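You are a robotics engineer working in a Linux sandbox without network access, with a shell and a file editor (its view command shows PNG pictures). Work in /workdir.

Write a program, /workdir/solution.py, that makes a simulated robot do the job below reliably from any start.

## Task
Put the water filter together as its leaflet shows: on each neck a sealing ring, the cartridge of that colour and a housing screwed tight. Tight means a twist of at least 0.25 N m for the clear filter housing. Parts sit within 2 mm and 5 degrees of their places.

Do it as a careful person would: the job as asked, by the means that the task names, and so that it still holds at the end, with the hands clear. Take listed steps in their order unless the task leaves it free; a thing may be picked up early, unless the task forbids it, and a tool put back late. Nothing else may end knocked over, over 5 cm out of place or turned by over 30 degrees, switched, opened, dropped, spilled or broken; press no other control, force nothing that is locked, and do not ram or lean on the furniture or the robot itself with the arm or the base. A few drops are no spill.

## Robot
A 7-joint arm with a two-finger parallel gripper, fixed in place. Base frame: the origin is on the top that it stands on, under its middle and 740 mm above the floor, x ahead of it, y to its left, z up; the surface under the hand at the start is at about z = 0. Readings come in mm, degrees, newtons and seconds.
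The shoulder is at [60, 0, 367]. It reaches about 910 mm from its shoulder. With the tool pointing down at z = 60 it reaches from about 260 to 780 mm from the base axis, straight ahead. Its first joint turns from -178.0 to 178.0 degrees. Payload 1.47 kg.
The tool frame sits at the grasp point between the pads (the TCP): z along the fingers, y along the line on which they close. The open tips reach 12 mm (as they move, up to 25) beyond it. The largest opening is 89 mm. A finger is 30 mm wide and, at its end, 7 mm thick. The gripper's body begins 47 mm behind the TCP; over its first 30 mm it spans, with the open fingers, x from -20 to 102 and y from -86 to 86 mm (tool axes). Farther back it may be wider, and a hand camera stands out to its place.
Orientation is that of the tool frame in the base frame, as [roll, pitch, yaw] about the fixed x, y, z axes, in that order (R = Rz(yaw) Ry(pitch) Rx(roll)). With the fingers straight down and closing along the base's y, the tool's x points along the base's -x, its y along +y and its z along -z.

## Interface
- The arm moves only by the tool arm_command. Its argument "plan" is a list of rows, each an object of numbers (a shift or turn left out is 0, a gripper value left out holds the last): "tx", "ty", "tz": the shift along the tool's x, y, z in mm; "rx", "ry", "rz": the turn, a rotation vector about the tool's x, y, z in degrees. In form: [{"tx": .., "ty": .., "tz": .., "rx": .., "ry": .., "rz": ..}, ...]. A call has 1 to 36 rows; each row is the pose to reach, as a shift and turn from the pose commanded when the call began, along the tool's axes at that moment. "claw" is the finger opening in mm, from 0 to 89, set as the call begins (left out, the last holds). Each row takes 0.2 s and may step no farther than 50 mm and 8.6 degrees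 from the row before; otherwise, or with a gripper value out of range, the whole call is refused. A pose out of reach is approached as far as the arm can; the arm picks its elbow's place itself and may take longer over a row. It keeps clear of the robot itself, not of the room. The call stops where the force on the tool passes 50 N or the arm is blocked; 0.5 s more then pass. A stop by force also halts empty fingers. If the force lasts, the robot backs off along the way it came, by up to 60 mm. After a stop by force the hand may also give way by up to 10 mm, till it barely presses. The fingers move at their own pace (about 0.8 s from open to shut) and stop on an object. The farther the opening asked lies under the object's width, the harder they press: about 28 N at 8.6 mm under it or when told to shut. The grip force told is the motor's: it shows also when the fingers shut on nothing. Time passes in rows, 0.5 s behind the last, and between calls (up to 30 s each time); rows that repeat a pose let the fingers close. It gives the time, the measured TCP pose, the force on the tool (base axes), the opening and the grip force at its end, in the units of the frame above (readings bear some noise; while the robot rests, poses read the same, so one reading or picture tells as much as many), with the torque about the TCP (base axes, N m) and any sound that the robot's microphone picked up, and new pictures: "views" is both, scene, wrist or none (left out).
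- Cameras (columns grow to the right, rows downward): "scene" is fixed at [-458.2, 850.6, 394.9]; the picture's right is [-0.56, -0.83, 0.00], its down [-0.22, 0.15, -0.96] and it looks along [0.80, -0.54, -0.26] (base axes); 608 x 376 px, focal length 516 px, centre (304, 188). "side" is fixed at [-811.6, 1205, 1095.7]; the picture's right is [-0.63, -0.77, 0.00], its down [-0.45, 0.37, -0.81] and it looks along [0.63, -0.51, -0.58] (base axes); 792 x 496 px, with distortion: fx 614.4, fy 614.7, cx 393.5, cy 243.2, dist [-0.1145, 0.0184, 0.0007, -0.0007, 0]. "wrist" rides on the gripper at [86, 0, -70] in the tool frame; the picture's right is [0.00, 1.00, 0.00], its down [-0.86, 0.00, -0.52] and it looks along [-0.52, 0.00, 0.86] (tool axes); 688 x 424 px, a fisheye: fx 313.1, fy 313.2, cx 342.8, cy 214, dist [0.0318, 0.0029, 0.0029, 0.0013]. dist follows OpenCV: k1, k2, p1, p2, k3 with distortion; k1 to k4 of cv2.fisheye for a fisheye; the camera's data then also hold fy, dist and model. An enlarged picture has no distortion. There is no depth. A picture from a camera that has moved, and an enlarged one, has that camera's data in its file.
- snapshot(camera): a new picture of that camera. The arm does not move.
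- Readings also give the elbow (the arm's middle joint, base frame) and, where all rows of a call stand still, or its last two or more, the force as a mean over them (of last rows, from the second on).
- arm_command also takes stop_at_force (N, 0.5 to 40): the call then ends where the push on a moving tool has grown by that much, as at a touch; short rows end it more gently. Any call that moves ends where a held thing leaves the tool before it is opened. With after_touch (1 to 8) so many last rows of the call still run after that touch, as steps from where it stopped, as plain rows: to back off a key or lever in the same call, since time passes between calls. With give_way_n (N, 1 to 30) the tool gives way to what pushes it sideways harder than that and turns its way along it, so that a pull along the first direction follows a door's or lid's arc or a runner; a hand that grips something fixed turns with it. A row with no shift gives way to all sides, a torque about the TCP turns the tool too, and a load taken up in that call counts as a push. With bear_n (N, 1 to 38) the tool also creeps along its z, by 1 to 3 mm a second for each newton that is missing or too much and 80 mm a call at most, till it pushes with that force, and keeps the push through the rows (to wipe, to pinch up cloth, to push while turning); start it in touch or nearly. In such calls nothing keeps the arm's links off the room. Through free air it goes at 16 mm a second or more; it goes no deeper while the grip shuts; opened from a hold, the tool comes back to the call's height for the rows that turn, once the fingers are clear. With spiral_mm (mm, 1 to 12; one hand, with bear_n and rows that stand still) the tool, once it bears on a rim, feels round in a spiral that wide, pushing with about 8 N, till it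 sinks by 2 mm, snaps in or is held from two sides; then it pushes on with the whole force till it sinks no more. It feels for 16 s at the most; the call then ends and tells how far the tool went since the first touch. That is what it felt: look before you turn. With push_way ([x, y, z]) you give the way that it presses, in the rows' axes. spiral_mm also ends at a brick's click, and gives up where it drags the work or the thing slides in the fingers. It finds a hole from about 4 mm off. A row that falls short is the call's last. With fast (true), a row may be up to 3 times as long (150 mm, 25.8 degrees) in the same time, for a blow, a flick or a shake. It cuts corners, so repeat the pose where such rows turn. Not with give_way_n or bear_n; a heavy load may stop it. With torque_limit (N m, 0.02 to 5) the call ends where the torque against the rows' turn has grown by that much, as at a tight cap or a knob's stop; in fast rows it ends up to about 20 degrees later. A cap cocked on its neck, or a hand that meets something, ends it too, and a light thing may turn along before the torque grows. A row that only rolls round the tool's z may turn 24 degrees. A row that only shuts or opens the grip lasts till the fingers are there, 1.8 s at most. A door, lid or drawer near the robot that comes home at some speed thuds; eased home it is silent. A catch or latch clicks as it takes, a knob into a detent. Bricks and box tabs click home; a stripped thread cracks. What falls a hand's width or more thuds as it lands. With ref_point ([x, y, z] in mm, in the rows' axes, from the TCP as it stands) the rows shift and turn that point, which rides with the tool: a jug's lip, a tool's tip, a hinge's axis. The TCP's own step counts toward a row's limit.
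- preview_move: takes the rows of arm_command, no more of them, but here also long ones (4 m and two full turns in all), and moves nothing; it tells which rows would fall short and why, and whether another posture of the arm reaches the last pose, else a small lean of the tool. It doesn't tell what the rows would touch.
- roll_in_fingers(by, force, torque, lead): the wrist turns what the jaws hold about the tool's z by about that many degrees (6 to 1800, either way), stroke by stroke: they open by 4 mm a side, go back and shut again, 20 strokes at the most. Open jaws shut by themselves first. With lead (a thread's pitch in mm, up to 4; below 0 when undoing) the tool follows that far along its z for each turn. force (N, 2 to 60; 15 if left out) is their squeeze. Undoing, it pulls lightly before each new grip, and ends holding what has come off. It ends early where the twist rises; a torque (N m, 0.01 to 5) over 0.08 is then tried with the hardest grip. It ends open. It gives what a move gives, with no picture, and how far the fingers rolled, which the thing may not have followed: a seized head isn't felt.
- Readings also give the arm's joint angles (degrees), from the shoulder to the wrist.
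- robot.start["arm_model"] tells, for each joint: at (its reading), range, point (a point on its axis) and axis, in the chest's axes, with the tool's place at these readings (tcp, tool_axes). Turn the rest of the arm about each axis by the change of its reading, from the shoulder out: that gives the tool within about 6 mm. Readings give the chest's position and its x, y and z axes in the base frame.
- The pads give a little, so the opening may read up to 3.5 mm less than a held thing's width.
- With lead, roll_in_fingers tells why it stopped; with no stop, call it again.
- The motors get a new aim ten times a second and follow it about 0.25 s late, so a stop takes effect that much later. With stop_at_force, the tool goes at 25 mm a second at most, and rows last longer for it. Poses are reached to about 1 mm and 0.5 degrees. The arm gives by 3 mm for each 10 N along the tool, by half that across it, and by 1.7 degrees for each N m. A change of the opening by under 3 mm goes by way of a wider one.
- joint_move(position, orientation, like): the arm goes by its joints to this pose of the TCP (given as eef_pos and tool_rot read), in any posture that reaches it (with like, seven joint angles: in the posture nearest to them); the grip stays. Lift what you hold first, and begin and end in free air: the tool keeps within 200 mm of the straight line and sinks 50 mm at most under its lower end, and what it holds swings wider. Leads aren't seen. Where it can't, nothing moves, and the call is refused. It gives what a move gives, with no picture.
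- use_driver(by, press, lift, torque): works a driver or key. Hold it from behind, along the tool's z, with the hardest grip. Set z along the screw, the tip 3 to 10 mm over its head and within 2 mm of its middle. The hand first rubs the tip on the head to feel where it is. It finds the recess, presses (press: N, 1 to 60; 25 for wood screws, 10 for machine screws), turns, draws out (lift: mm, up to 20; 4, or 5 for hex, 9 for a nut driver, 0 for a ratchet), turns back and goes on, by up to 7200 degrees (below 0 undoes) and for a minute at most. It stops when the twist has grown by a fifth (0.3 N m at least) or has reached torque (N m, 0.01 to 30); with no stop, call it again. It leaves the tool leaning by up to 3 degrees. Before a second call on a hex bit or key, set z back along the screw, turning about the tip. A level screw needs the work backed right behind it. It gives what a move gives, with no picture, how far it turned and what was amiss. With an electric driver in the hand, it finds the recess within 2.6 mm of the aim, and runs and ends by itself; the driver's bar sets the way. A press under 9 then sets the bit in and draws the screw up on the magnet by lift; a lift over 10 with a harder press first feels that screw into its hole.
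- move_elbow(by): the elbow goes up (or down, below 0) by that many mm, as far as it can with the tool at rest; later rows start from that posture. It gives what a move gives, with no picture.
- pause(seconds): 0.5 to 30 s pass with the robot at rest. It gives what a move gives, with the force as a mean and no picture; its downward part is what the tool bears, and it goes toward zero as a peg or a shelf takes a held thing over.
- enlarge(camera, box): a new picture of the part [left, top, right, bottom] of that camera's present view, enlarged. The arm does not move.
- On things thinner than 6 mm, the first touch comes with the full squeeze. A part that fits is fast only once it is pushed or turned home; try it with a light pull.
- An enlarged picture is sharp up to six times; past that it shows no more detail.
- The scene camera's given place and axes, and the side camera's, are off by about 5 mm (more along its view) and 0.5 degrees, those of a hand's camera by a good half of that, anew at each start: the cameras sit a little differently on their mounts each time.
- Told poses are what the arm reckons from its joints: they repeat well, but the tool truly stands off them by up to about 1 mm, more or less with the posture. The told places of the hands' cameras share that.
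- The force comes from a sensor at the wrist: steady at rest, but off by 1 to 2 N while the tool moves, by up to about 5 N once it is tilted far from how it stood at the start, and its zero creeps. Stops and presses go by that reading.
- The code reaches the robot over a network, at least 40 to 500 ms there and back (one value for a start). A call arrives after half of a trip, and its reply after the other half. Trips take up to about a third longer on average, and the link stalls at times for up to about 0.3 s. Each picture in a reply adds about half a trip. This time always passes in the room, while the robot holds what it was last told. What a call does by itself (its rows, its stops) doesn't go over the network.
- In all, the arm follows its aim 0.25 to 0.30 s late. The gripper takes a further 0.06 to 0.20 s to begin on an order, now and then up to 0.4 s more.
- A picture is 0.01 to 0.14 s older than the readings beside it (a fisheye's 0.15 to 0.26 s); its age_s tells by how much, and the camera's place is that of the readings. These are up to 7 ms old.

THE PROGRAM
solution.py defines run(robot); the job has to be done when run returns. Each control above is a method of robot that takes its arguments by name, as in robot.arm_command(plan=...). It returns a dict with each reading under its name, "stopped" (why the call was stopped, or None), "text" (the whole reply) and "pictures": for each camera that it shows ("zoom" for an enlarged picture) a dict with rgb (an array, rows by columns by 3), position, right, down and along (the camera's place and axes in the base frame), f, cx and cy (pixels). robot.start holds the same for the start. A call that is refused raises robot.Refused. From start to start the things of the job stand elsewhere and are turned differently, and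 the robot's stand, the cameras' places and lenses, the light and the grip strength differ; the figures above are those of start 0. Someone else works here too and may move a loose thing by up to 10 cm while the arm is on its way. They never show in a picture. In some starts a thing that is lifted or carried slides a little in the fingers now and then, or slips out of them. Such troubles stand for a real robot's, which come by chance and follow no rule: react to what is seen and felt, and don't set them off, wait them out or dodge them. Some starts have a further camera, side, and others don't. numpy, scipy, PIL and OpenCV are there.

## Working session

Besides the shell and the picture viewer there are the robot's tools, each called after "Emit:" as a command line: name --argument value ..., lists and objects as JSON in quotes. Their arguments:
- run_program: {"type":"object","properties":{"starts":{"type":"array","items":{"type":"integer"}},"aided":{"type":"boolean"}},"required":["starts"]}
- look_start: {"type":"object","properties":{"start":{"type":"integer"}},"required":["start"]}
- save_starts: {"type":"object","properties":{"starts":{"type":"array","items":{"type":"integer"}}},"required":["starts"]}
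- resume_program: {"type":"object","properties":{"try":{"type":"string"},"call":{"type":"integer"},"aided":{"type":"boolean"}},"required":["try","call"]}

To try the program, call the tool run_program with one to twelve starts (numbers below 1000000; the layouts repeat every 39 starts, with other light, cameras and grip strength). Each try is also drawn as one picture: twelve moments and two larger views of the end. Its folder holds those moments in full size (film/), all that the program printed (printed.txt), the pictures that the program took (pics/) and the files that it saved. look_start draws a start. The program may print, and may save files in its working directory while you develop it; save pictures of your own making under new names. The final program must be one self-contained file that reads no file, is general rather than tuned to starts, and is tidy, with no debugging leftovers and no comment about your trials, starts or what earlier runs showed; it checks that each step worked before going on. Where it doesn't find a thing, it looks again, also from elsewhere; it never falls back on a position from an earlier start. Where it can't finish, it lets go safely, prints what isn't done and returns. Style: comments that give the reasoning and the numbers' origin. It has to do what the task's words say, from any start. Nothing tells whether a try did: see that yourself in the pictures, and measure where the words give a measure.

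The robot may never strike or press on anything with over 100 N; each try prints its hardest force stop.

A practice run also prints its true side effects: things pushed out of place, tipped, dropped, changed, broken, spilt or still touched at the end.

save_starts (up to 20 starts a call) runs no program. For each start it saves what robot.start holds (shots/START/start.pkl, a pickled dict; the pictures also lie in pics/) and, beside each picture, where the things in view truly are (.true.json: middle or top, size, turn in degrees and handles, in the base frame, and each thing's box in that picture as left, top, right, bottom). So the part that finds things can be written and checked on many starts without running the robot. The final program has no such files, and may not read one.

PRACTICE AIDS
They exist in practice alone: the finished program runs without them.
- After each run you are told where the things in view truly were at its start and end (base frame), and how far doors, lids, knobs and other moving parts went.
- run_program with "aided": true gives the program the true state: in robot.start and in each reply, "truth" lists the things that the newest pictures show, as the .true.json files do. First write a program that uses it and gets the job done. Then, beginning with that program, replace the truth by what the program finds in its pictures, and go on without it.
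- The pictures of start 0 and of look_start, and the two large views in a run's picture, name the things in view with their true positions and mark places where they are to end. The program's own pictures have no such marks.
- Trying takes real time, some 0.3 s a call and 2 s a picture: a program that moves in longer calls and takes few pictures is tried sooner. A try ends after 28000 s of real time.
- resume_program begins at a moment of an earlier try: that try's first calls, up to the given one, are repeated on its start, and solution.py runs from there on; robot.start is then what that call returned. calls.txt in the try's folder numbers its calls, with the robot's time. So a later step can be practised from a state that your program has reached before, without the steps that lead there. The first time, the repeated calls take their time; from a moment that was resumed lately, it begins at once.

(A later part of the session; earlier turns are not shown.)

```bash
cd /workdir && grep -v "REFUSED\|joint_move\|travel\| pic \|find_" runs/045_start159/log.txt | sed 's/ J \[[^]]*\]//; s/the force on the tool changed.*/TOUCH/' | awk '{k=$4; if(k=="fit_part" && p=="fit_part" && n++>1) next; if(k!="fit_part") n=0; p=k; print}' | cut -c1-185 | tail -n +8 | head -210
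```

```text
  49    68  106   claw (24.00) -> None | P[ 527.4 -178.6  145.1]/y-66.3/l0 w23.6 F [ 0.  -0.1 -0.1] None
  52    71  111   fit_part  -> (ring@[ 529.6 -185.2   22.1]/[ 0. -0. 57.], 1.00)
  54    77  118   feel (P[ 508.3 -185.2   44.2]/y-90.0/l0) -> False | P[ 508.  -185.5   45.2]/y-89.9/l0 w23.6 F [-0.1 -0.4  2.3] None
  55    78  123   claw (0.00) -> None | P[ 508.5 -185.1   45. ]/y-89.9/l0 w11.2 F [1.6 0.5 2.3] None
  55    78  123  take  -> True
  55    78  123  >place (0)
  57    85  143   >align (0, 76.00)
  58    85  146    fit_part  -> (ring@[ 414.1 -220.5   78.2]/[ 1.  2. 57.], 1.00)
  58    85  146    held ring@[  0.  -21.3  23. ]/[  0.   0. -57.] => ring@[ -0.7 -21.4  22.7]/[  2.   0. -57.]
  58    85  147    fit_base  -> (P[ 329.5 -219.9    0. ]/y179.8/l0, 0.98)
  61    90  155   feel (P[ 435.  -225.9   76.8]/y74.8/l2) -> True | P[ 434.4 -225.6   81.4]/y74.7/l2 w11.2 F [ 0.2 -0.1  0.1] stopped in row 10: TOUCH
  63    93  162   feel (P[ 435.  -225.9   76.8]/y74.8/l2) -> True | P[ 435.4 -226.2   81.6]/y74.7/l2 w11.2 F [ 0.1 -0.2  0.3] stopped in row 7: TOUCH
  65    96  168   feel (P[ 435.7 -223.4   76.8]/y74.7/l2) -> True | P[ 435.2 -223.4   81.6]/y74.7/l2 w11.2 F [ 0.  -0.2  0.4] stopped in row 7: TOUCH
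  65    96  168   >release ()
  66    97  171    claw (24.00) -> None | P[ 435.3 -223.3   81.5]/y74.7/l2 w24.0 F [ 0.   0.  -0.3] None
  68   100  173   release  -> ring@[ 414.8 -217.7   58.7]/[-0.  0. 57.]
  68   100  173  place  -> ring@[ 414.8 -217.7   58.7]/[-0.  0. 57.]
  68   100  173  >sits_home (ring@[ 414.8 -217.7   58.7]/[-0.  0. 57.], 0)
  69   100  175   fit_part  -> (ring@[ 414.3 -220.2   43.2]/[-1.  0. 57.], 0.78)
  69   100  175  sits_home  -> True
  69   100  175 >fit (ring, 1)
  69   100  175  >examine (ring@[ 530.3 -280.5   20.3]/[-0. -0. 57.])
  75   108  188   measure_part (ring@[ 529.5 -280.2   21.8]/[ 0.  0. 57.], 1.00)
  75   108  188  >take (ring@[ 529.5 -280.2   21.8]/[ 0.  0. 57.])
  78   110  192   fit_part  -> (ring@[ 529.7 -280.3   21.8]/[ 0. -0. 57.], 1.00)
  80   116  199   feel (P[ 508.4 -280.3   43.9]/y-90.0/l0) -> True | P[ 508.5 -279.7   45. ]/y-90.3/l0 w24.0 F [-0.1 -0.1  0.5] stopped in row 19: TOUCH
  82   119  207   claw (0.00) -> None | P[ 508.5 -279.7   44.9]/y-90.3/l0 w10.8 F [0.3 0.2 0. ] None
  82   119  207  take  -> True
  82   119  207  >place (1)
  84   126  223   >align (1, 76.00)
  85   126  225    fit_part  -> (ring@[ 329.6 -220.5   77.9]/[ 0.  2. 57.], 1.00)
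  85   126  225    held ring@[  0.  -21.3  23. ]/[  0.   0. -57.] => ring@[ -0.7 -21.4  22.9]/[  2.   0. -57.]
  85   126  225    fit_base  -> (P[ 329.7 -220.     0. ]/y179.8/l0, 0.92)
  88   130  234   feel (P[ 351.  -220.3   77.1]/y89.7/l2) -> True | P[ 351.7 -220.6   81.6]/y89.6/l2 w10.8 F [ 0.  -0.2  0.1] stopped in row 10: TOUCH
  90   134  241   feel (P[ 351.  -220.3   77.1]/y89.7/l2) -> True | P[ 350.8 -219.7   81.5]/y89.6/l2 w10.8 F [ 0.  -0.2  0.3] stopped in row 8: TOUCH
  92   137  249   feel (P[ 351.  -220.3   77.1]/y89.7/l2) -> True | P[ 351.2 -220.7   81.8]/y89.7/l2 w10.8 F [0.  0.1 0.3] stopped in row 8: TOUCH
  94   140  257   feel (P[ 349.  -222.    77.1]/y89.7/l2) -> True | P[ 349.5 -222.    81.7]/y89.6/l2 w10.8 F [-0.2 -0.3  0.6] stopped in row 8: TOUCH
  94   140  257   >release ()
  95   142  259    claw (24.00) -> None | P[ 349.5 -221.9   81.6]/y89.7/l2 w24.0 F [-0.1  0.1 -0.2] None
  97   144  262   release  -> ring@[ 328.1 -221.8   58.8]/[ 0.  0. 57.]
  97   144  262  place  -> ring@[ 328.1 -221.8   58.8]/[ 0.  0. 57.]
  97   144  262  >sits_home (ring@[ 328.1 -221.8   58.8]/[ 0.  0. 57.], 1)
  98   144  264   fit_part  -> (ring@[ 329.7 -220.1   42.9]/[-1. -1. 57.], 0.24)
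 111   160  288   fit_base  -> (P[ 329.6 -219.8    0. ]/y179.9/l0, 0.94)
 111   160  288   fit_part  -> (ring@[ 329.9 -219.7   40.7]/[ 4.  2. 57.], 0.44)
 111   160  288  sits_home  -> False
 111   160  288  >examine (ring@[ 328.1 -221.8   58.8]/[ 0.  0. 57.])
 117   169  301   measure_part (ring@[ 328.7 -220.8   51.3]/[-15. -15.  53.], 0.90)
 117   169  301  >take (ring@[ 328.7 -220.8   51.3]/[-15. -15.  53.])
 120   173  307   fit_part  -> (ring@[ 328.7 -220.7   51.4]/[-14. -15.  53.], 0.93)
 122   178  314   feel (P[ 337.2 -212.3   79.6]/y-45.0/l21) -> True | P[ 336.8 -213.1   81.7]/y-44.9/l21 w24.0 F [-0.2 -0.5  0. ] stopped in row 18: TOUCH
 124   181  320   claw (0.00) -> None | P[ 336.6 -212.7   82.4]/y-44.9/l21 w10.8 F [-1.3  1.3  2.9] None
 125   183  324   !feel Trouble('the ring slipped out of the fingers')
 125   183  324  !take Trouble('the ring slipped out of the fingers')
 125   183  324 !fit Trouble('the ring slipped out of the fingers')
 125   183  324 >let_go ()
 127   185  326 >survey ()
 130   190  333  claw (89.00) -> None | P[-115.8 -283.9  294.3]/y-121.6/l10 w88.8 F [-0.1 -0.4 -0.1] None
 161   226  393  fit_base  -> (P[ 329.8 -219.9    0. ]/y179.9/l0, 0.95)
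 161   226  401 >fit (ring, 1)
 161   226  401  >examine (ring@[ 330.  -220.9   49.7]/[-17. -12.  53.])
 167   242  419   measure_part (ring@[ 328.7 -220.9   51.3]/[-15. -14.  53.], 0.89)
 167   242  420  >take (ring@[ 328.7 -220.9   51.3]/[-15. -14.  53.])
 168   244  423   claw (24.00) -> None | P[ 322.7 -221.7  173.8]/y5.6/l0 w23.6 F [-0.3  0.  -0.1] None
 171   248  428   fit_part  -> (ring@[ 328.8 -220.6   51.3]/[-15. -14.  53.], 0.91)
 173   253  432   feel (P[ 337.2 -212.1   79.5]/y-45.1/l21) -> True | P[ 336.5 -212.6   81.8]/y-45.2/l21 w23.6 F [-0.3 -0.4 -0.1] stopped in row 18: TOUCH
 175   256  439   claw (0.00) -> None | P[ 336.7 -212.2   82.5]/y-45.3/l21 w10.8 F [-0.1  0.4  2.5] None
 176   258  444   !feel Trouble('the ring slipped out of the fingers')
 176   258  444  !take Trouble('the ring slipped out of the fingers')
 176   258  444 !fit Trouble('the ring slipped out of the fingers')
 176   258  444 >let_go ()
 178   260  446 >survey ()
 181   264  450  claw (89.00) -> None | P[ 361.4 -311.   314.8]/y-45.7/l5 w88.8 F [-0.1 -0.2 -0.2] None
 236   343  576  fit_base  -> (P[ 329.6 -219.9    0. ]/y179.8/l0, 0.95)
 236   343  586 >fit (ring, 2)
 236   343  586  >examine (ring@[ 529.9 -376.1   21.5]/[ 2. -1. 57.])
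 242   360  606   measure_part (ring@[ 529.2 -375.1   21.9]/[ 0. -0. 57.], 1.00)
 242   360  606  >take (ring@[ 529.2 -375.1   21.9]/[ 0. -0. 57.])
 243   363  609   claw (24.00) -> None | P[ 528.7 -368.7  147. ]/y-83.8/l0 w23.6 F [-0.1 -0.1  0. ] None
 246   365  613   fit_part  -> (ring@[ 529.6 -374.8   21.9]/[ 0. -0. 57.], 1.00)
 248   370  620   feel (P[ 550.9 -374.8   43.8]/y-90.0/l0) -> False | P[ 551.2 -375.2   45. ]/y-90.1/l0 w24.0 F [-1.1 -0.7  1.6] None
 249   372  623   claw (0.00) -> None | P[ 551.2 -375.3   44.9]/y-90.1/l0 w11.2 F [-1.5 -0.6  2.6] None
 249   372  623  take  -> True
 249   372  623  >place (2)
 256   385  659   >align (2, 76.00)
 257   385  661    fit_part  -> (ring@[ 245.2 -220.6   79.4]/[-4.  2. 57.], 1.00)
 257   385  661    held ring@[ 0.  21.3 23. ]/[  0.   0. -57.] => ring@[-0.  21.1 22. ]/[  5.  -1. -57.]
 257   385  661    fit_base  -> (P[ 329.4 -219.9    0. ]/y179.8/l0, 0.96)
 260   389  668   feel (P[ 235.6 -238.6   76.1]/y149.9/l5) -> True | P[ 235.6 -238.7   82.5]/y150.1/l5 w11.2 F [-0.2  0.   0.5] stopped in row 9: TOUCH
 262   392  674   feel (P[ 237.7 -236.9   76.1]/y150.1/l5) -> True | P[ 237.4 -236.7   82.4]/y150.2/l5 w11.2 F [-0.1  0.2  0.1] stopped in row 6: TOUCH
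 262   392  674   >release ()
 263   393  676    claw (24.00) -> None | P[ 237.4 -236.7   82.3]/y150.2/l5 w24.0 F [-0.3  0.1  0. ] None
 265   395  678   release  -> ring@[ 246.1 -217.6   60.3]/[-0. -0. 57.]
 265   395  678  place  -> ring@[ 246.1 -217.6   60.3]/[-0. -0. 57.]
 265   395  678  >sits_home (ring@[ 246.1 -217.6   60.3]/[-0. -0. 57.], 2)
 266   395  680   fit_part  -> (ring@[ 244.3 -219.9   43.4]/[-1. -1. 57.], 0.42)
 280   416  710   fit_base  -> (P[ 329.7 -219.9    0. ]/y179.8/l0, 0.94)
 280   416  710   fit_part  -> (ring@[ 245.1 -219.1   51.4]/[13. 11. 55.], 0.91)
 280   416  710  sits_home  -> False
 280   416  710  >examine (ring@[ 246.1 -217.6   60.3]/[-0. -0. 57.])
 286   425  723   measure_part (ring@[ 245.2 -219.2   51.4]/[14. 12. 54.], 0.93)
 286   425  723  >press_home (ring@[ 245.2 -219.2   51.4]/[14. 12. 54.], 2)
 287   427  726   claw (46.00) -> None | P[ 246.7 -210.3  184.8]/y-94.5/l0 w46.0 F [-0.2  0.1 -0.1] None
 296   446  753   feel (P[ 244.7 -219.7   66.3]/y-109.4/l0) -> True | P[ 245.  -220.4   80.6]/y-109.4/l0 w46.4 F [-1.6  0.2  1.1] stopped in row 15: TOUCH
 298   449  757  >sits_home (ring@[ 245.2 -219.2   51.4]/[14. 12. 54.], 2)
 299   449  759   fit_part  -> (ring@[ 244.8 -219.6   49.8]/[10.  5. 56.], 1.00)
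 299   449  759  sits_home  -> False
 299   449  759  >examine (ring@[ 245.2 -219.2   51.4]/[14. 12. 54.])
 312   463  778   measure_part (ring@[ 244.8 -220.    50.2]/[10.  5. 56.], 0.90)
 312   463  778  >press_home (ring@[ 244.8 -220.    50.2]/[10.  5. 56.], 2)
 321   484  802   feel (P[ 244.7 -219.7   66.3]/y147.8/l0) -> False | P[ 244.2 -219.9   67.2]/y148.0/l0 w46.0 F [-0.9 -0.1  2.9] None
 323   486  805  >sits_home (ring@[ 244.8 -220.    50.2]/[10.  5. 56.], 2)
 324   486  806   fit_part  -> (ring@[ 244.6 -219.6   41.8]/[-1.  0. 57.], 0.96)
 324   486  806  sits_home  -> True
 324   486  806 >fit (ring, 1)
 324   486  806  >examine (ring@[ 329.5 -221.    50.3]/[-15. -17.  53.])
 336   503  825   measure_part (ring@[ 328.6 -220.9   51.4]/[-15. -15.  53.], 0.89)
 336   503  825  >take (ring@[ 328.6 -220.9   51.4]/[-15. -15.  53.])
 337   506  826   claw (24.00) -> None | P[ 323.2 -220.8  175. ]/y5.4/l0 w24.0 F [-0.2 -0.3 -0.3] None
 340   509  832   fit_part  -> (ring@[ 328.7 -220.8   51.4]/[-14. -15.  53.], 0.92)
 342   514  838   feel (P[ 337.1 -212.4   79.6]/y-45.0/l21) -> True | P[ 336.9 -213.2   81.8]/y-44.9/l21 w24.0 F [-0.6 -0.3  0. ] stopped in row 18: TOUCH
 344   517  845   claw (0.00) -> None | P[ 337.2 -213.3   82.3]/y-44.9/l21 w0.0 F [-0.7 -0.4 -0.5] None
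 345   518  847   claw (24.00) -> None | P[ 337.1 -213.3   82.6]/y-44.9/l21 w24.0 F [-1.   0.   1.5] None
 345   518  847  !take Trouble('the fingers missed the ring')
 345   518  847 !fit Trouble('the fingers missed the ring')
 345   518  847 >let_go ()
 347   520  850 >survey ()
 350   525  856  claw (89.00) -> None | P[ 652.8 -140.6  312.6]/y-13.4/l20 w88.8 F [-0.2 -0.3 -0.4] None
 385   568  915  fit_base  -> (P[ 329.7 -220.     0. ]/y179.8/l0, 0.95)
 385   568  919 >fit (ring, 1)
 385   568  919  >examine (ring@[ 331.4 -218.8   50.5]/[20.  3. 54.])
 391   580  936   measure_part (ring@[ 330.7 -219.9   51.9]/[20.  7. 53.], 0.94)
 391   580  936  >take (ring@[ 330.7 -219.9   51.9]/[20.  7. 53.])
 392   582  938   claw (24.00) -> None | P[ 324.1 -219.   175.5]/y6.2/l0 w23.6 F [-0.2 -0.1  0. ] None
 395   586  945   fit_part  -> (ring@[ 330.9 -219.8   51.8]/[20.  7. 53.], 0.91)
 397   592  952   feel (P[ 319.4 -222.3   80.1]/y-74.8/l22) -> True | P[ 319.7 -221.8   81.7]/y-74.8/l21 w23.6 F [-0.2  0.5  1.1] stopped in row 19: TOUCH
 399   593  959   STOP stopped in row 1: the held thing left the tool; the commanded pose is now the measured one
 399   595  959   claw (0.00) -> None | P[ 319.6 -222.    81.5]/y-74.8/l21 w0.0 F [0.2 0.4 0.4] stopped in row 1: the held thing left the tool; the commanded pose is now the measured on
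 400   596  962   claw (24.00) -> None | P[ 319.6 -221.9   81.9]/y-74.8/l21 w24.0 F [-0.6  0.8  2.3] None
 400   596  962  !take Trouble('the fingers missed the ring')
 400   596  962 !fit Trouble('the fingers missed the ring')
 400   596  962 >let_go ()
 402   598  965 >survey ()
 405   603  971  claw (89.00) -> None | P[ 361.2 -311.5  314.1]/y-45.9/l5 w88.8 F [-0.2 -0.1 -0.2] None
 460   680 1087  fit_base  -> (P[ 329.6 -219.8    0. ]/y179.8/l0, 0.92)
 460   680 1094 >fit (ring, 1)
 460   680 1094  >examine (ring@[ 327.2 -218.8   52.5]/[-25.  10.  51.])
 466   695 1110   measure_part (ring@[ 326.1 -219.    53.3]/[-23.   9.  52.], 0.94)
 466   695 1110  >take (ring@[ 326.1 -219.    53.3]/[-23.   9.  52.])
 467   698 1113   claw (24.00) -> None | P[ 326.9 -211.8  177.8]/y-84.3/l0 w23.6 F [-0.4  0.  -0.2] None
 475   708 1125   fit_part  -> (ring@[ 326.2 -218.6   53.3]/[-23.   9.  52.], 0.96)
 477   714 1132   feel (P[ 336.  -220.    82.3]/y-105.6/l25) -> False | P[ 336.3 -219.7   82.2]/y-105.5/l25 w23.6 F [-0.1 -0.4 -0.4] None
 478   715 1136   claw (0.00) -> None | P[ 336.1 -219.8   82.3]/y-105.5/l25 w11.2 F [-1.2 -0.8  0. ] None
 479   718 1142   feel (P[ 336.  -220.    94.3]/y-105.6/l25) -> False | P[ 336.2 -219.5   94.1]/y-105.5/l25 w11.2 F [-0.1 -0.4 -0.9] None
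 479   718 1142  take  -> True
 479   718 1142  >place (1)
 481   728 1161   >align (1, 76.00)
 482   728 1163    fit_part  -> (ring@[ 329.5 -220.6   81.8]/[-2.  2. 57.], 0.71)
 482   728 1163    fit_part  -> (ring@[ 329.1 -220.2   82.3]/[-2.  1. 57.], 0.81)
 482   728 1163    held ring@[ 0.  21.3 23. ]/[  0.   0. -57.] => ring@[-0.3 21.  18.6]/[  2.  -1. -57.]
 482   728 1163    fit_base  -> (P[ 329.5 -220.     0. ]/y179.8/l0, 0.92)
 485   732 1168   feel (P[ 311.7 -230.4   73. ]/y119.8/l2) -> True | P[ 311.8 -230.1   81.8]/y119.7/l2 w11.2 F [-0.5  0.2  1. ] stopped in row 7: TOUCH
 486   733 1170   >align (1, 76.00)
 487   733 1172    fit_part  -> (ring@[ 329.2 -219.8   77.6]/[-1. -0. 57.], 0.86)
 487   733 1172    held ring@[-0.3 21.  18.6]/[  2.  -1. -57.] => ring@[-0.  20.6 18.7]/[  2.  -2. -57.]
 487   733 1172    fit_base  -> (P[ 329.2 -219.8    0. ]/y179.8/l0, 0.95)
 490   737 1178   feel (P[ 312.2 -230.1   73.4]/y119.7/l3) -> True | P[ 312.3 -230.3   81.8]/y119.7/l3 w11.2 F [-0.7  0.1  0.7] stopped in row 7: TOUCH
 491   738 1181  !place Trouble('the ring does not go onto its neck')
 491   738 1181 !fit Trouble('the ring does not go onto its neck')
 491   738 1181 >let_go ()
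 491   738 1181  >set_down ()
 494   741 1188   fit_part  -> (ring@[ 313.6 -344.4   37.3]/[-4. -1. 57.], 1.00)
 494   741 1188   held ring@[-0.  20.6 18.7]/[  2.  -2. -57.] => ring@[-0.6 20.7 19.4]/[  1.  -4. -57.]
 497   745 1196   feel (P[ 293.2 -349.2   30.3]/y105.1/l0) -> True | P[ 293.5 -349.4   37.1]/y105.2/l0 w11.2 F [-0.6  0.1  0.6] stopped in row 10: TOUCH
 497   745 1196   >release ()
 498   746 1200    claw (24.00) -> None | P[ 293.5 -349.4   37.2]/y105.2/l0 w24.0 F [-0.3 -0.3  0.4] None
 500   748 1203   release  -> ring@[ 313.6 -344.6   17.6]/[-4. -1. 57.]
 500   748 1203  set_down  -> ring@[ 313.6 -344.6   17.6]/[-4. -1. 57.]
 500   748 1203 >survey ()
 508   760 1216  claw (89.00) -> None | P[ 361.5 -308.3  313.9]/y-45.5/l5 w88.8 F [-0.3  0.1 -0.1] None
 563   839 1328  fit_base  -> (P[ 329.4 -220.     0. ]/y179.8/l0, 0.96)
 563   839 1342 >fit (ring, 1)
 563   839 1342  >examine (ring@[ 314.1 -345.6   13.2]/[-1. -1. 57.])
 569   861 1360   measure_part (ring@[ 314.  -344.9   13.4]/[ 0. -0. 57.], 1.00)
 569   861 1360  >take (ring@[ 314.  -344.9   13.4]/[ 0. -0. 57.])
 570   863 1361   claw (24.00) -> None | P[ 314.9 -338.5  138.2]/y-98.8/l0 w24.4 F [-0.2 -0.2  0.2] None
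 573   866 1365   fit_part  -> (ring@[ 313.8 -345.    13.5]/[ 0. -0. 57.], 1.00)
 575   872 1370   feel (P[ 335.1 -345.    35.5]/y-90.0/l0) -> True | P[ 335.5 -345.4   37.3]/y-90.0/l0 w24.4 F [-0.4  0.3  0.6] stopped in row 19: TOUCH
 577   874 1377   claw (0.00) -> None | P[ 335.5 -345.3   37.4]/y-90.0/l0 w11.2 F [-0.6  0.5  0.8] None
 577   874 1377  take  -> True
 577   874 1377  >place (1)
 579   881 1391   >align (1, 76.00)
 580   881 1392    fit_part  -> (ring@[ 329.  -221.1   78.3]/[-1. -0. 57.], 0.96)
 580   881 1392    held ring@[ 0.  21.3 23. ]/[  0.   0. -57.] => ring@[-1.  21.2 22.7]/[ -0.  -1. -57.]
 580   881 1392    fit_base  -> (P[ 329.4 -219.9    0. ]/y179.8/l0, 0.91)
 583   885 1400   feel (P[ 308.4 -218.7   76.9]/y89.9/l1) -> True | P[ 308.3 -218.5   81.2]/y90.0/l1 w11.2 F [-0.1  0.1  0.7] stopped in row 10: TOUCH
 583   885 1400   >release ()
 584   886 1403    claw (24.00) -> None | P[ 308.3 -218.5   81.2]/y90.0/l1 w24.4 F [-0.1  0.   0.2] None
 586   888 1406   release  -> ring@[ 329.3 -219.6   58.3]/[-0. -0. 57.]
 586   888 1406  place  -> ring@[ 329.3 -219.6   58.3]/[-0. -0. 57.]
 586   888 1406  >sits_home (ring@[ 329.3 -219.6   58.3]/[-0. -0. 57.], 1)
 587   888 1407   fit_part  -> (ring@[ 329.8 -219.7   42.3]/[-0.  0. 57.], 0.98)
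 587   888 1407  sits_home  -> True
 587   888 1407 Traceback (most recent call last):
  File "solution.py", line 2263, in run
    job.assemble(); job.finish()
    ~~~~~~~~~~~~^^
  File "solution.py", line 2143, in assemble
    self.fit(*self.next_step())
    ~~~~~~~~^^^^^^^^^^^^^^^^^^^
```

```bash
cd /workdir && ls && wc -l src/*.py && cat src/9_job.py
```

```text
__pycache__
_state.py
build.sh
cal0.npy
core.py
dev.py
dev_log.py
ds.py
e1.py
e10.py
e11.py
e2.py
e3.py
e4.py
e5.py
e6.py
e7.py
e8.py
e9.py
ed.py
fit1.py
head.py
m.png
m1.png
m_cart.png
m_housing.png
m_ring.png
meas.py
meas2.py
mont.py
mz.py
o1.txt
o13.txt
o2.txt
o5.txt
off
p1.txt
p2.txt
pics
probe.py
prof.out
res.py
resume.sh
runs
shots
show.py
solution.py
src
src_018
src_026
src_032
src_034
src_037
src_038
src_042
start0
t_base.py
t_board.py
t_bore.py
t_col.py
t_col2.py
t_dbg.py
t_dim.py
t_find.py
t_h.py
t_hang.py
t_ik.py
t_man.py
t_man2.py
t_map.py
t_mast.py
t_mount.py
t_nap.py
t_nap2.py
t_ov.py
t_part.py
t_plan.py
t_plate.py
t_plate2.py
t_post.py
t_press.py
t_ref.py
t_retake.py
t_rings.py
t_rings2.py
t_slip.py
t_sv.py
t_v.py
t_x.py
tab.py
x_collect.py
x_jm.py
x_look.py
x_model.py
x_null.py
x_off.py
x_roll.py
x_set.py
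x_stop.py
   180 src/1_common.py
   291 src/2_arm.py
   103 src/3_room.py
   113 src/4_sight.py
   273 src/5_find.py
   247 src/6_measure.py
   246 src/7_pilot.py
   344 src/8_hand.py
   368 src/9_job.py
  2165 total


# ---------------------------------------------------------------- the job

# Places of the board's frame to look at: the board and the table round it, then the table's outskirts.
NEAR_SPOTS = ((-380, -130), (-380, 130), (-130, 100), (-130, -100), (120, -30), (150, 130), (370, 100), (370, -100))
FAR_SPOTS = ((480, 220), (480, -220), (250, -270), (0, -270), (-250, -270), (-500, -220), (-500, 220), (-20, 0))
# The task asks for 0.25 N m; a third more covers the wrist sensor's error.
TIGHT = 0.33
# A housing seats after three turns; it is given five at most.
MOST_TURNING = 1800
ATTEMPTS = 8


def roll_and_leave(pose, angle):
    """The path of a roll about the tool's z, and of drawing back from there."""
    path = [pose @ Pose(rot=turn(UP * part)) for part in range(10, angle + 1, 10)]
    return path + plunge(path[-1], -STAND_OFF)


class Job(Hand):
    """Finds the kit and fits its parts in the leaflet's order, checking each."""

    def __init__(self, robot):
        super().__init__(robot)
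        self.labels = None
        self.surveyed = False
        # How many attempts have failed since a part was last fitted.
        self.failures = 0

    def missing(self, kind):
        return (1 if kind in COLOURS else 3) - sum(stack.count(kind) for stack in self.room.stacks)

    def find_table(self):
        """Finds the board, by which the table and the walls are known, turning the camera about if need be."""
        views = [View(picture) for picture in self.robot.start["pictures"].values()]
        self.room.board = find_board(views)
        self.go(raised(self.aim, LEAFLET_HEIGHT + 55))
        for twist in (-120, -40, 40, 120):
            if self.room.board is None:
                self.follow(sweep(self.aim, Pose(self.aim.p, tool_down(bearing(self.aim.p - AXIS) + twist)), 30.0))
                views.append(self.snapshot())
                self.room.board = find_board(views)
        if self.room.board is None:
            raise Trouble("the parts board is not to be seen")

    def look_round(self, spots):
        targets = [self.room.board((x, y, 0)) for x, y in spots]
        if flat_distance(targets[-1], self.pose.p) < flat_distance(targets[0], self.pose.p):
            targets.reverse()
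        views = []
        for target in targets:
            if self.face(target, 410, bearing(target - AXIS), (20, 5, -10, -25)):
                # Open fingers hide the least.
                self.open_to(89.0)
                views.append(self.snapshot())
        if not views:
            raise Trouble("the arm finds no way to look round")
        return views

    def find_fixtures(self, views):
        room = self.room
        room.board = find_board(views, room.board) or room.board
        self.gain = white_balance(views, room.board)
        for view in views:
            view.gain = self.gain
        room.leaflet = find_leaflet(views, room.board) or room.leaflet
        room.napkin = find_napkin(views, room.board) or room.napkin
        base = find_base(views, room.board)
        if room.leaflet is None or (base or room.base) is None:
            raise Trouble("the filter base or the leaflet is not to be seen")
        # Close-ups tell the base's place far better, as long as it has stayed there.
        if base is not None and (room.base is None or flat_distance(base.p, room.base.p) > 10 or abs(wrap(base.yaw - room.base.yaw)) > 6):
            room.base = base.shifted(UP * (0.0 if room.base is None else room.base.p[2]))

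    def neck_area(self, indices):
        return np.vstack([self.room.base(grid(NECK_X[index] + np.array([-25, 25]), (-48, 25), (DECK, RIM))) for index in indices])

    def base_views(self):
        middle = self.room.neck(1, 50)
        sides = bearing(middle - AXIS) + np.array([-110, 0, 110])
        if lean_and_twist(self.pose)[1] > 0:
            sides = sides[::-1]
        level = min(map(len, self.room.stacks))
        area = np.vstack([self.neck_area(range(3))] + [self.room.neck(index, (RIM, 120, 150)[level]) for index in range(3)])
        return [self.close_up(area) for side in sides if self.face(middle, 215 + 35 * level, side)]

    def measure_base(self):
        """Finds the base's place anew, and gives the pictures."""
        views = self.base_views()
        base, quality = fit_base(views, self.room.base, self.room.parts())
        if quality < GOOD_FIT - 0.1:
            raise Trouble("the filter base could not be measured")
        self.room.base = base
        return views

    def calibrate(self):
        """Measures the base and, by turning the hand over it, the camera's true mount; reads the labels."""
        views = self.base_views()
        mount, base, quality = fit_mount(views, self.room.base) if len(views) > 1 else (None, None, 0.0)
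        if quality < GOOD_FIT:
            self.room.base = None
            raise Trouble("the filter base could not be measured")
        self.mount, self.room.base = mount, base
        for view in views:
            view.correct(mount)
        self.labels = read_labels(views, base)

    def find_loose_parts(self, views):
        """Lists the parts that are not fitted yet; True if all were seen clearly."""
        room = self.room
        room.unknown_height, room.loose = -np.inf, []
        for view in views:
            view.correct(self.mount)
        masks = [open_mask(view, room) for view in views]
        fitted, complete = room.parts(), True
        for kind in filter(self.missing, SIZE):
            found = [(part, match) for part, match in find_parts(views, masks, room, kind, 1 if kind in COLOURS else 3)
                     if all(other.kind != kind or np.linalg.norm(other.pose.p - part.pose.p) > 20 for other in fitted)]
            found = found[:self.missing(kind)]
            room.loose += [part for part, _ in found]
            complete &= sum(match > 0.55 for _, match in found) == self.missing(kind)
        return complete

    def survey(self, thorough):
        """Looks over the whole table and finds everything anew."""
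        room = self.room
        if room.board is None:
            self.find_table()
        room.unknown_height, room.loose = max(room.unknown_height, OVER_PARTS), []
        views = self.look_round(NEAR_SPOTS + (FAR_SPOTS if thorough else ()))
        self.find_fixtures(views)
        room.unknown_height = OVER_PARTS
        if self.labels is None:
            self.calibrate()
        else:
            with suppress(Trouble):
                self.measure_base()
        if not self.find_loose_parts(views) and not thorough:
            room.unknown_height = OVER_PARTS
            self.find_loose_parts(views + self.look_round(FAR_SPOTS))
        self.surveyed = True

    def over_neck(self, index, bottom, rot):
        return self.carrying(self.room.neck(index, bottom + self.held.length / 2), UP, rot)

    def way_down(self, above):
        """The path from a pose over a neck to a little under where the held part is let go, and of drawing back from there."""
        bottom = self.room.base.local(above(self.held.end(-1)))[2]
        last = above.shifted(UP * ((RIM if self.held.kind == "ring" else SEAT[self.held.kind]) - bottom - 4))
        return straight(above, last, 10.0) + plunge(last, -STAND_OFF)

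    def gap_at_neck(self, index, rot):
        """The opened hand's room where it lets go of the held part."""
        kind = self.held.kind
        pose = self.over_neck(index, RIM if kind == "ring" else SEAT[kind], rot)
        return self.room.clearance(placed(hand_balls(CLEAR_WIDTH[kind]), pose), over_support=15.0)

    def carry_to(self, index, bottom, unlike=None):
        """Brings the held part over a neck, if possible with the camera on the labels' side, but not toward the bearing `unlike`."""
        sides = self.room.base.yaw - 90 + np.array(sorted(range(-165, 181, 15), key=abs))
        turns = [tool_down(side) for side in sides if unlike is None or abs(wrap(side - unlike)) > 40]
        goals = (self.over_neck(index, bottom, rot) for rot in turns if self.gap_at_neck(index, rot) > 8)
        if self.travel(goals, self.way_down, 8) is None:
            raise Trouble("there is no way to the neck")

    def align(self, index, bottom):
        """Lines the held part up with the neck. Both are measured in one picture, so the camera's errors cancel."""
        room = self.room
        for _ in range(4):
            nearby = [other for other in range(3) if abs(other - index) < 2]
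            view = self.close_up(np.vstack([self.neck_area(nearby), self.held.moved(self.pose).outline_points()]))
            self.measure_held(view)
            if abs(angle_in_hand(self.held)) > 15:
                raise Trouble("the %s has turned in the fingers" % name_of(self.held.kind))
            base, quality = fit_base([view], room.base, room.parts() + [self.held.moved(self.pose)])
            if quality < GOOD_FIT - 0.1:
                raise Trouble("the filter base is not where it was")
            room.base = base
            goal = self.over_neck(index, bottom, self.aim.rot)
            near = np.linalg.norm(goal.p - self.pose.p) < 6
            # The hand leans as much as the part has turned in it; where it has no room for that, it comes from another side.
            if self.gap_at_neck(index, goal.rot) < 0 or not self.try_rows(straight(self.aim, goal, 15.0), self.way_down(goal)):
                self.carry_to(index, bottom, self.aim.yaw)
            elif near:
                return
        raise Trouble("the %s does not stay put in the fingers" % name_of(self.held.kind))

    def held_bottom(self):
        return self.room.base.local(self.pose(self.held.end(-1)))[2]

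    def lower(self, index, deepest, force):
        """Lowers the held part onto the neck. A ring has only 0.7 mm of play: it comes down anew if the joints stick off the middle."""
        rot = self.aim.rot
        self.feel(self.over_neck(index, deepest, rot), force)
        for _ in range(2):
            if self.held.kind == "ring" and flat_distance(self.pose(self.held.pose.p), self.room.neck(index)) > 0.5:
                self.go(self.over_neck(index, RIM + 8, rot))
                self.feel(self.over_neck(index, deepest, rot), force)

    def place(self, index):
        """Puts the held part on a neck and lets go of it."""
        kind = self.held.kind
        # A housing has to pass over its cartridge.
        hover = DECK + SIZE["white"][1] + 14 if kind == "housing" else RIM + 20
        self.carry_to(index, hover)
        # A ring is let go at the rim, where the inner finger lands, and drops round the neck.
        # A cartridge sticks 9 mm short of home, and a housing rests on the thread 6 mm short.
        deepest, highest = {"ring": (RIM - 4, RIM + 4), "housing": (SEAT[kind], RIM - 3)}.get(kind, (SEAT[kind], RIM - 5))
        for again in (False, True):
            self.align(index, hover)
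            self.lower(index, deepest, 3.0 if kind == "ring" else 5.0)
            if again and kind != "ring" and highest < self.held_bottom() < RIM + 2:
                self.push_down(9.0, spiral_mm=3.0)
            if self.held_bottom() < highest:
                if kind in COLOURS:
                    self.push_down(15.0)
                return self.release()
            self.rejoin()
            self.go(self.aim.shifted(UP * (hover - self.held_bottom())), 12.0)
        raise Trouble("the %s does not go onto its neck" % name_of(kind))

    def come_over(self, part, ends, then=lambda pose: []):
        """Brings the empty hand over a part on its neck, ready to go down to the first of the poses `ends` that leaves room.

        Gives that pose; the path `then(pose)` from there is clear too.
        """
        def work(above):
            return plunge(above) + then(above.shifted(above.z * STAND_OFF))

        balls = hand_balls(self.opening)
        goals = (end.shifted(-end.z * STAND_OFF) for end in ends)
        above = self.travel((goal for goal in goals if all(
            self.room.clearance(placed(balls, pose), but=part, over_support=10.0) > 4 for pose in work(goal))), work, 12)
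        if above is None:
            raise Trouble("something is in the hand's way at the neck")
        return above.shifted(above.z * STAND_OFF)

    def press_home(self, part, index):
        """Presses a cartridge down by its top, or a ring that hangs askew by its high side, the neck between the fingers."""
        opening = 46.0 if part.kind == "ring" else 0.0
        self.open_to(opening)
        top, across = self.room.seated(part.kind, index).end(1), bearing(part.pose.z) + 90
        sides = sorted(across + np.arange(0, 360, 15), key=lambda side: abs(heading(side - across)[1]))
        # Near the robot the hand gets that low only if it leans outward. A ring jams at 10 degrees, so half of that still frees it.
        leans = [turn(heading(bearing(top - AXIS) + 90) * lean) for lean in (0, 2.5, 5)]
        end = self.come_over(part, (Pose(top + lean @ UP * tip_depth(opening), lean @ tool_down(side)) for lean in leans for side in sides))
        if part.kind == "ring":
            self.feel(end.shifted(end.z), 12.0, slow=20.0)
        else:
            self.feel(end, 4.0)
            self.push_down(20.0)
        self.withdraw()

    def screw_tight(self, part, index):
        """Turns a housing till it is tight, by the tube just under its dome."""
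        # The hand is wound back between short strokes, so that it keeps to the room that was checked.
        # Near the robot the whole wrist swings along and drags the base, so they are shorter still there.
        stroke = 180 if flat_distance(part.pose.p, AXIS) > 260 else 60
        # A stroke has to end before the last joint reads 120, so it begins with the hand twisted back by some 75 degrees.
        sides = bearing(part.pose.p - AXIS) + np.array(sorted(range(-150, 151, 15), key=lambda twist: abs(twist - 80)))
        grips = [Pose(self.room.neck(index, SEAT["housing"] + part.length - 9), tool_down(side)) for side in sides]
        grip = None
        for _ in range(MOST_TURNING // stroke):
            if grip is None:
                self.open_to(CLEAR_WIDTH["housing"])
                grip = self.come_over(part, grips, lambda pose: roll_and_leave(pose, stroke))
                if self.feel(grip, 5.0):
                    raise Trouble("the fingers met something on the way to the housing")
            self.take_reply(self.robot.roll_in_fingers(by=stroke, force=20, torque=TIGHT, lead=PITCH))
            if self.reply["stopped"]:
                break
            self.rejoin()
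            back = straight(self.aim, Pose(np.r_[grip.p[:2], self.aim.p[2]], grip.rot), 10.0)
            # The elbow wanders a little with each stroke; if it has gone too far, the hand comes anew.
            if self.can_pass(self.kinematics.track(back + roll_and_leave(back[-1], stroke), self.joints)):
                self.follow(back)
            else:
                self.withdraw()
                grip = None
        stopped = self.reply["stopped"] or "it keeps turning"
        self.withdraw()
        if "torque asked for" not in stopped:
            raise Trouble("the housing did not come tight: " + stopped)

    def sits_home(self, part, index):
        """Looks at a part on its neck. The task allows 2 mm and 5 degrees; a little is kept for the measuring."""
        def look(views):
            home = self.room.seated(part.kind, index)
            seen, quality = fit_part(views, home, self.room.parts(part) + self.room.necks(), (0.5, 0.5, 5, 3, 3, 3))
            return quality > GOOD_FIT and np.linalg.norm(seen.pose.p - home.pose.p) < 1.6 and seen.tilt < 4, quality

        sits, quality = look([self.close_up(self.room.seated(part.kind, index).outline_points())])
        # The base is loose. If the picture is unclear, or screwing may have dragged the base, it is measured anew.
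        if not sits and (quality < GOOD_FIT or part.kind == "housing"):
            sits, _ = look(self.measure_base())
        return sits

    def is_on_neck(self, part, index):
        """Whether a part is far enough down on a neck to be pressed or screwed home; so low, it can't be far off the middle.

        From some 20 degrees on, a ring's high side lies on the neck's rim and can't be pressed past it.
        """
        lower_end = self.room.base.local(part.end(-1)) - (NECK_X[index], 0, 0)
        return np.hypot(*lower_end[:2]) < 10 and lower_end[2] < RIM - 2 and part.tilt < (20 if part.kind == "ring" else 8)

    def left_at(self, kind, index):
        return any(part.kind == kind and flat_distance(part.pose.p, self.room.neck(index)) < 30 for part in self.room.loose)

    def fit(self, kind, index):
        """Fits the nearest part of a kind on a neck; after two failures it takes another one."""
        room = self.room
        parts = sorted((part for part in room.loose if part.kind == kind), key=lambda part: flat_distance(part.pose.p, room.neck(index)))
        if not parts:
            raise Trouble("the %s is not to be seen" % name_of(kind))
        part = parts[0 if self.left_at(kind, index) else self.failures // 2 % len(parts)]
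        for _ in range(3):
            self.examine(part)
            if not self.is_on_neck(part, index):
                self.fetch(part)
                part = self.place(index)
            elif kind != "housing":
                self.press_home(part, index)
            if kind == "housing":
                self.screw_tight(part, index)
            if self.sits_home(part, index):
                room.loose.remove(part)
                room.stacks[index].append(kind)
                return
        raise Trouble("the %s does not sit home" % name_of(kind))

    def next_step(self):
        """The kind and the neck that are due: the leaflet has all rings first, then the cartridges, then the housings."""
        room = self.room
        level = min(map(len, room.stacks))
        steps = [(("ring", self.labels[index], "housing")[level], index) for index, stack in enumerate(room.stacks) if len(stack) == level]
        # A part that has been left at a neck is seen to first. After two failures another neck has its turn, which may make room.
        steps.sort(key=lambda step: not self.left_at(*step))
        return steps[self.failures // 2 % len(steps)]

    def assemble(self):
        while min(map(len, self.room.stacks)) < 3 and self.failures < ATTEMPTS:
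            try:
                if not self.surveyed:
                    self.survey(thorough=self.failures > 1)
                self.fit(*self.next_step())
                self.failures = 0
            # The last three are what a fit to a hopeless picture raises.
            except (Trouble, self.robot.Refused, ValueError, IndexError, cv2.error) as trouble:
                print("Looking again, because", trouble)
                self.failures, self.surveyed = self.failures + 1, False
                self.let_go()

    def finish(self):
        """Takes the hand well clear and tells what is not done."""
        with suppress(Trouble, self.robot.Refused):
            self.go(raised(self.aim, 300.0))
        for index, stack in enumerate(self.room.stacks):
            for name in ("ring", "cartridge", "housing")[len(stack):]:
                print("Not done: the %s of neck %d from the inlet" % (name, index + 1))
        if min(map(len, self.room.stacks)) == 3:
            print("The filter is put together.")


def run(robot):
    job = Job(robot)
    job.assemble()
    job.finish()
```

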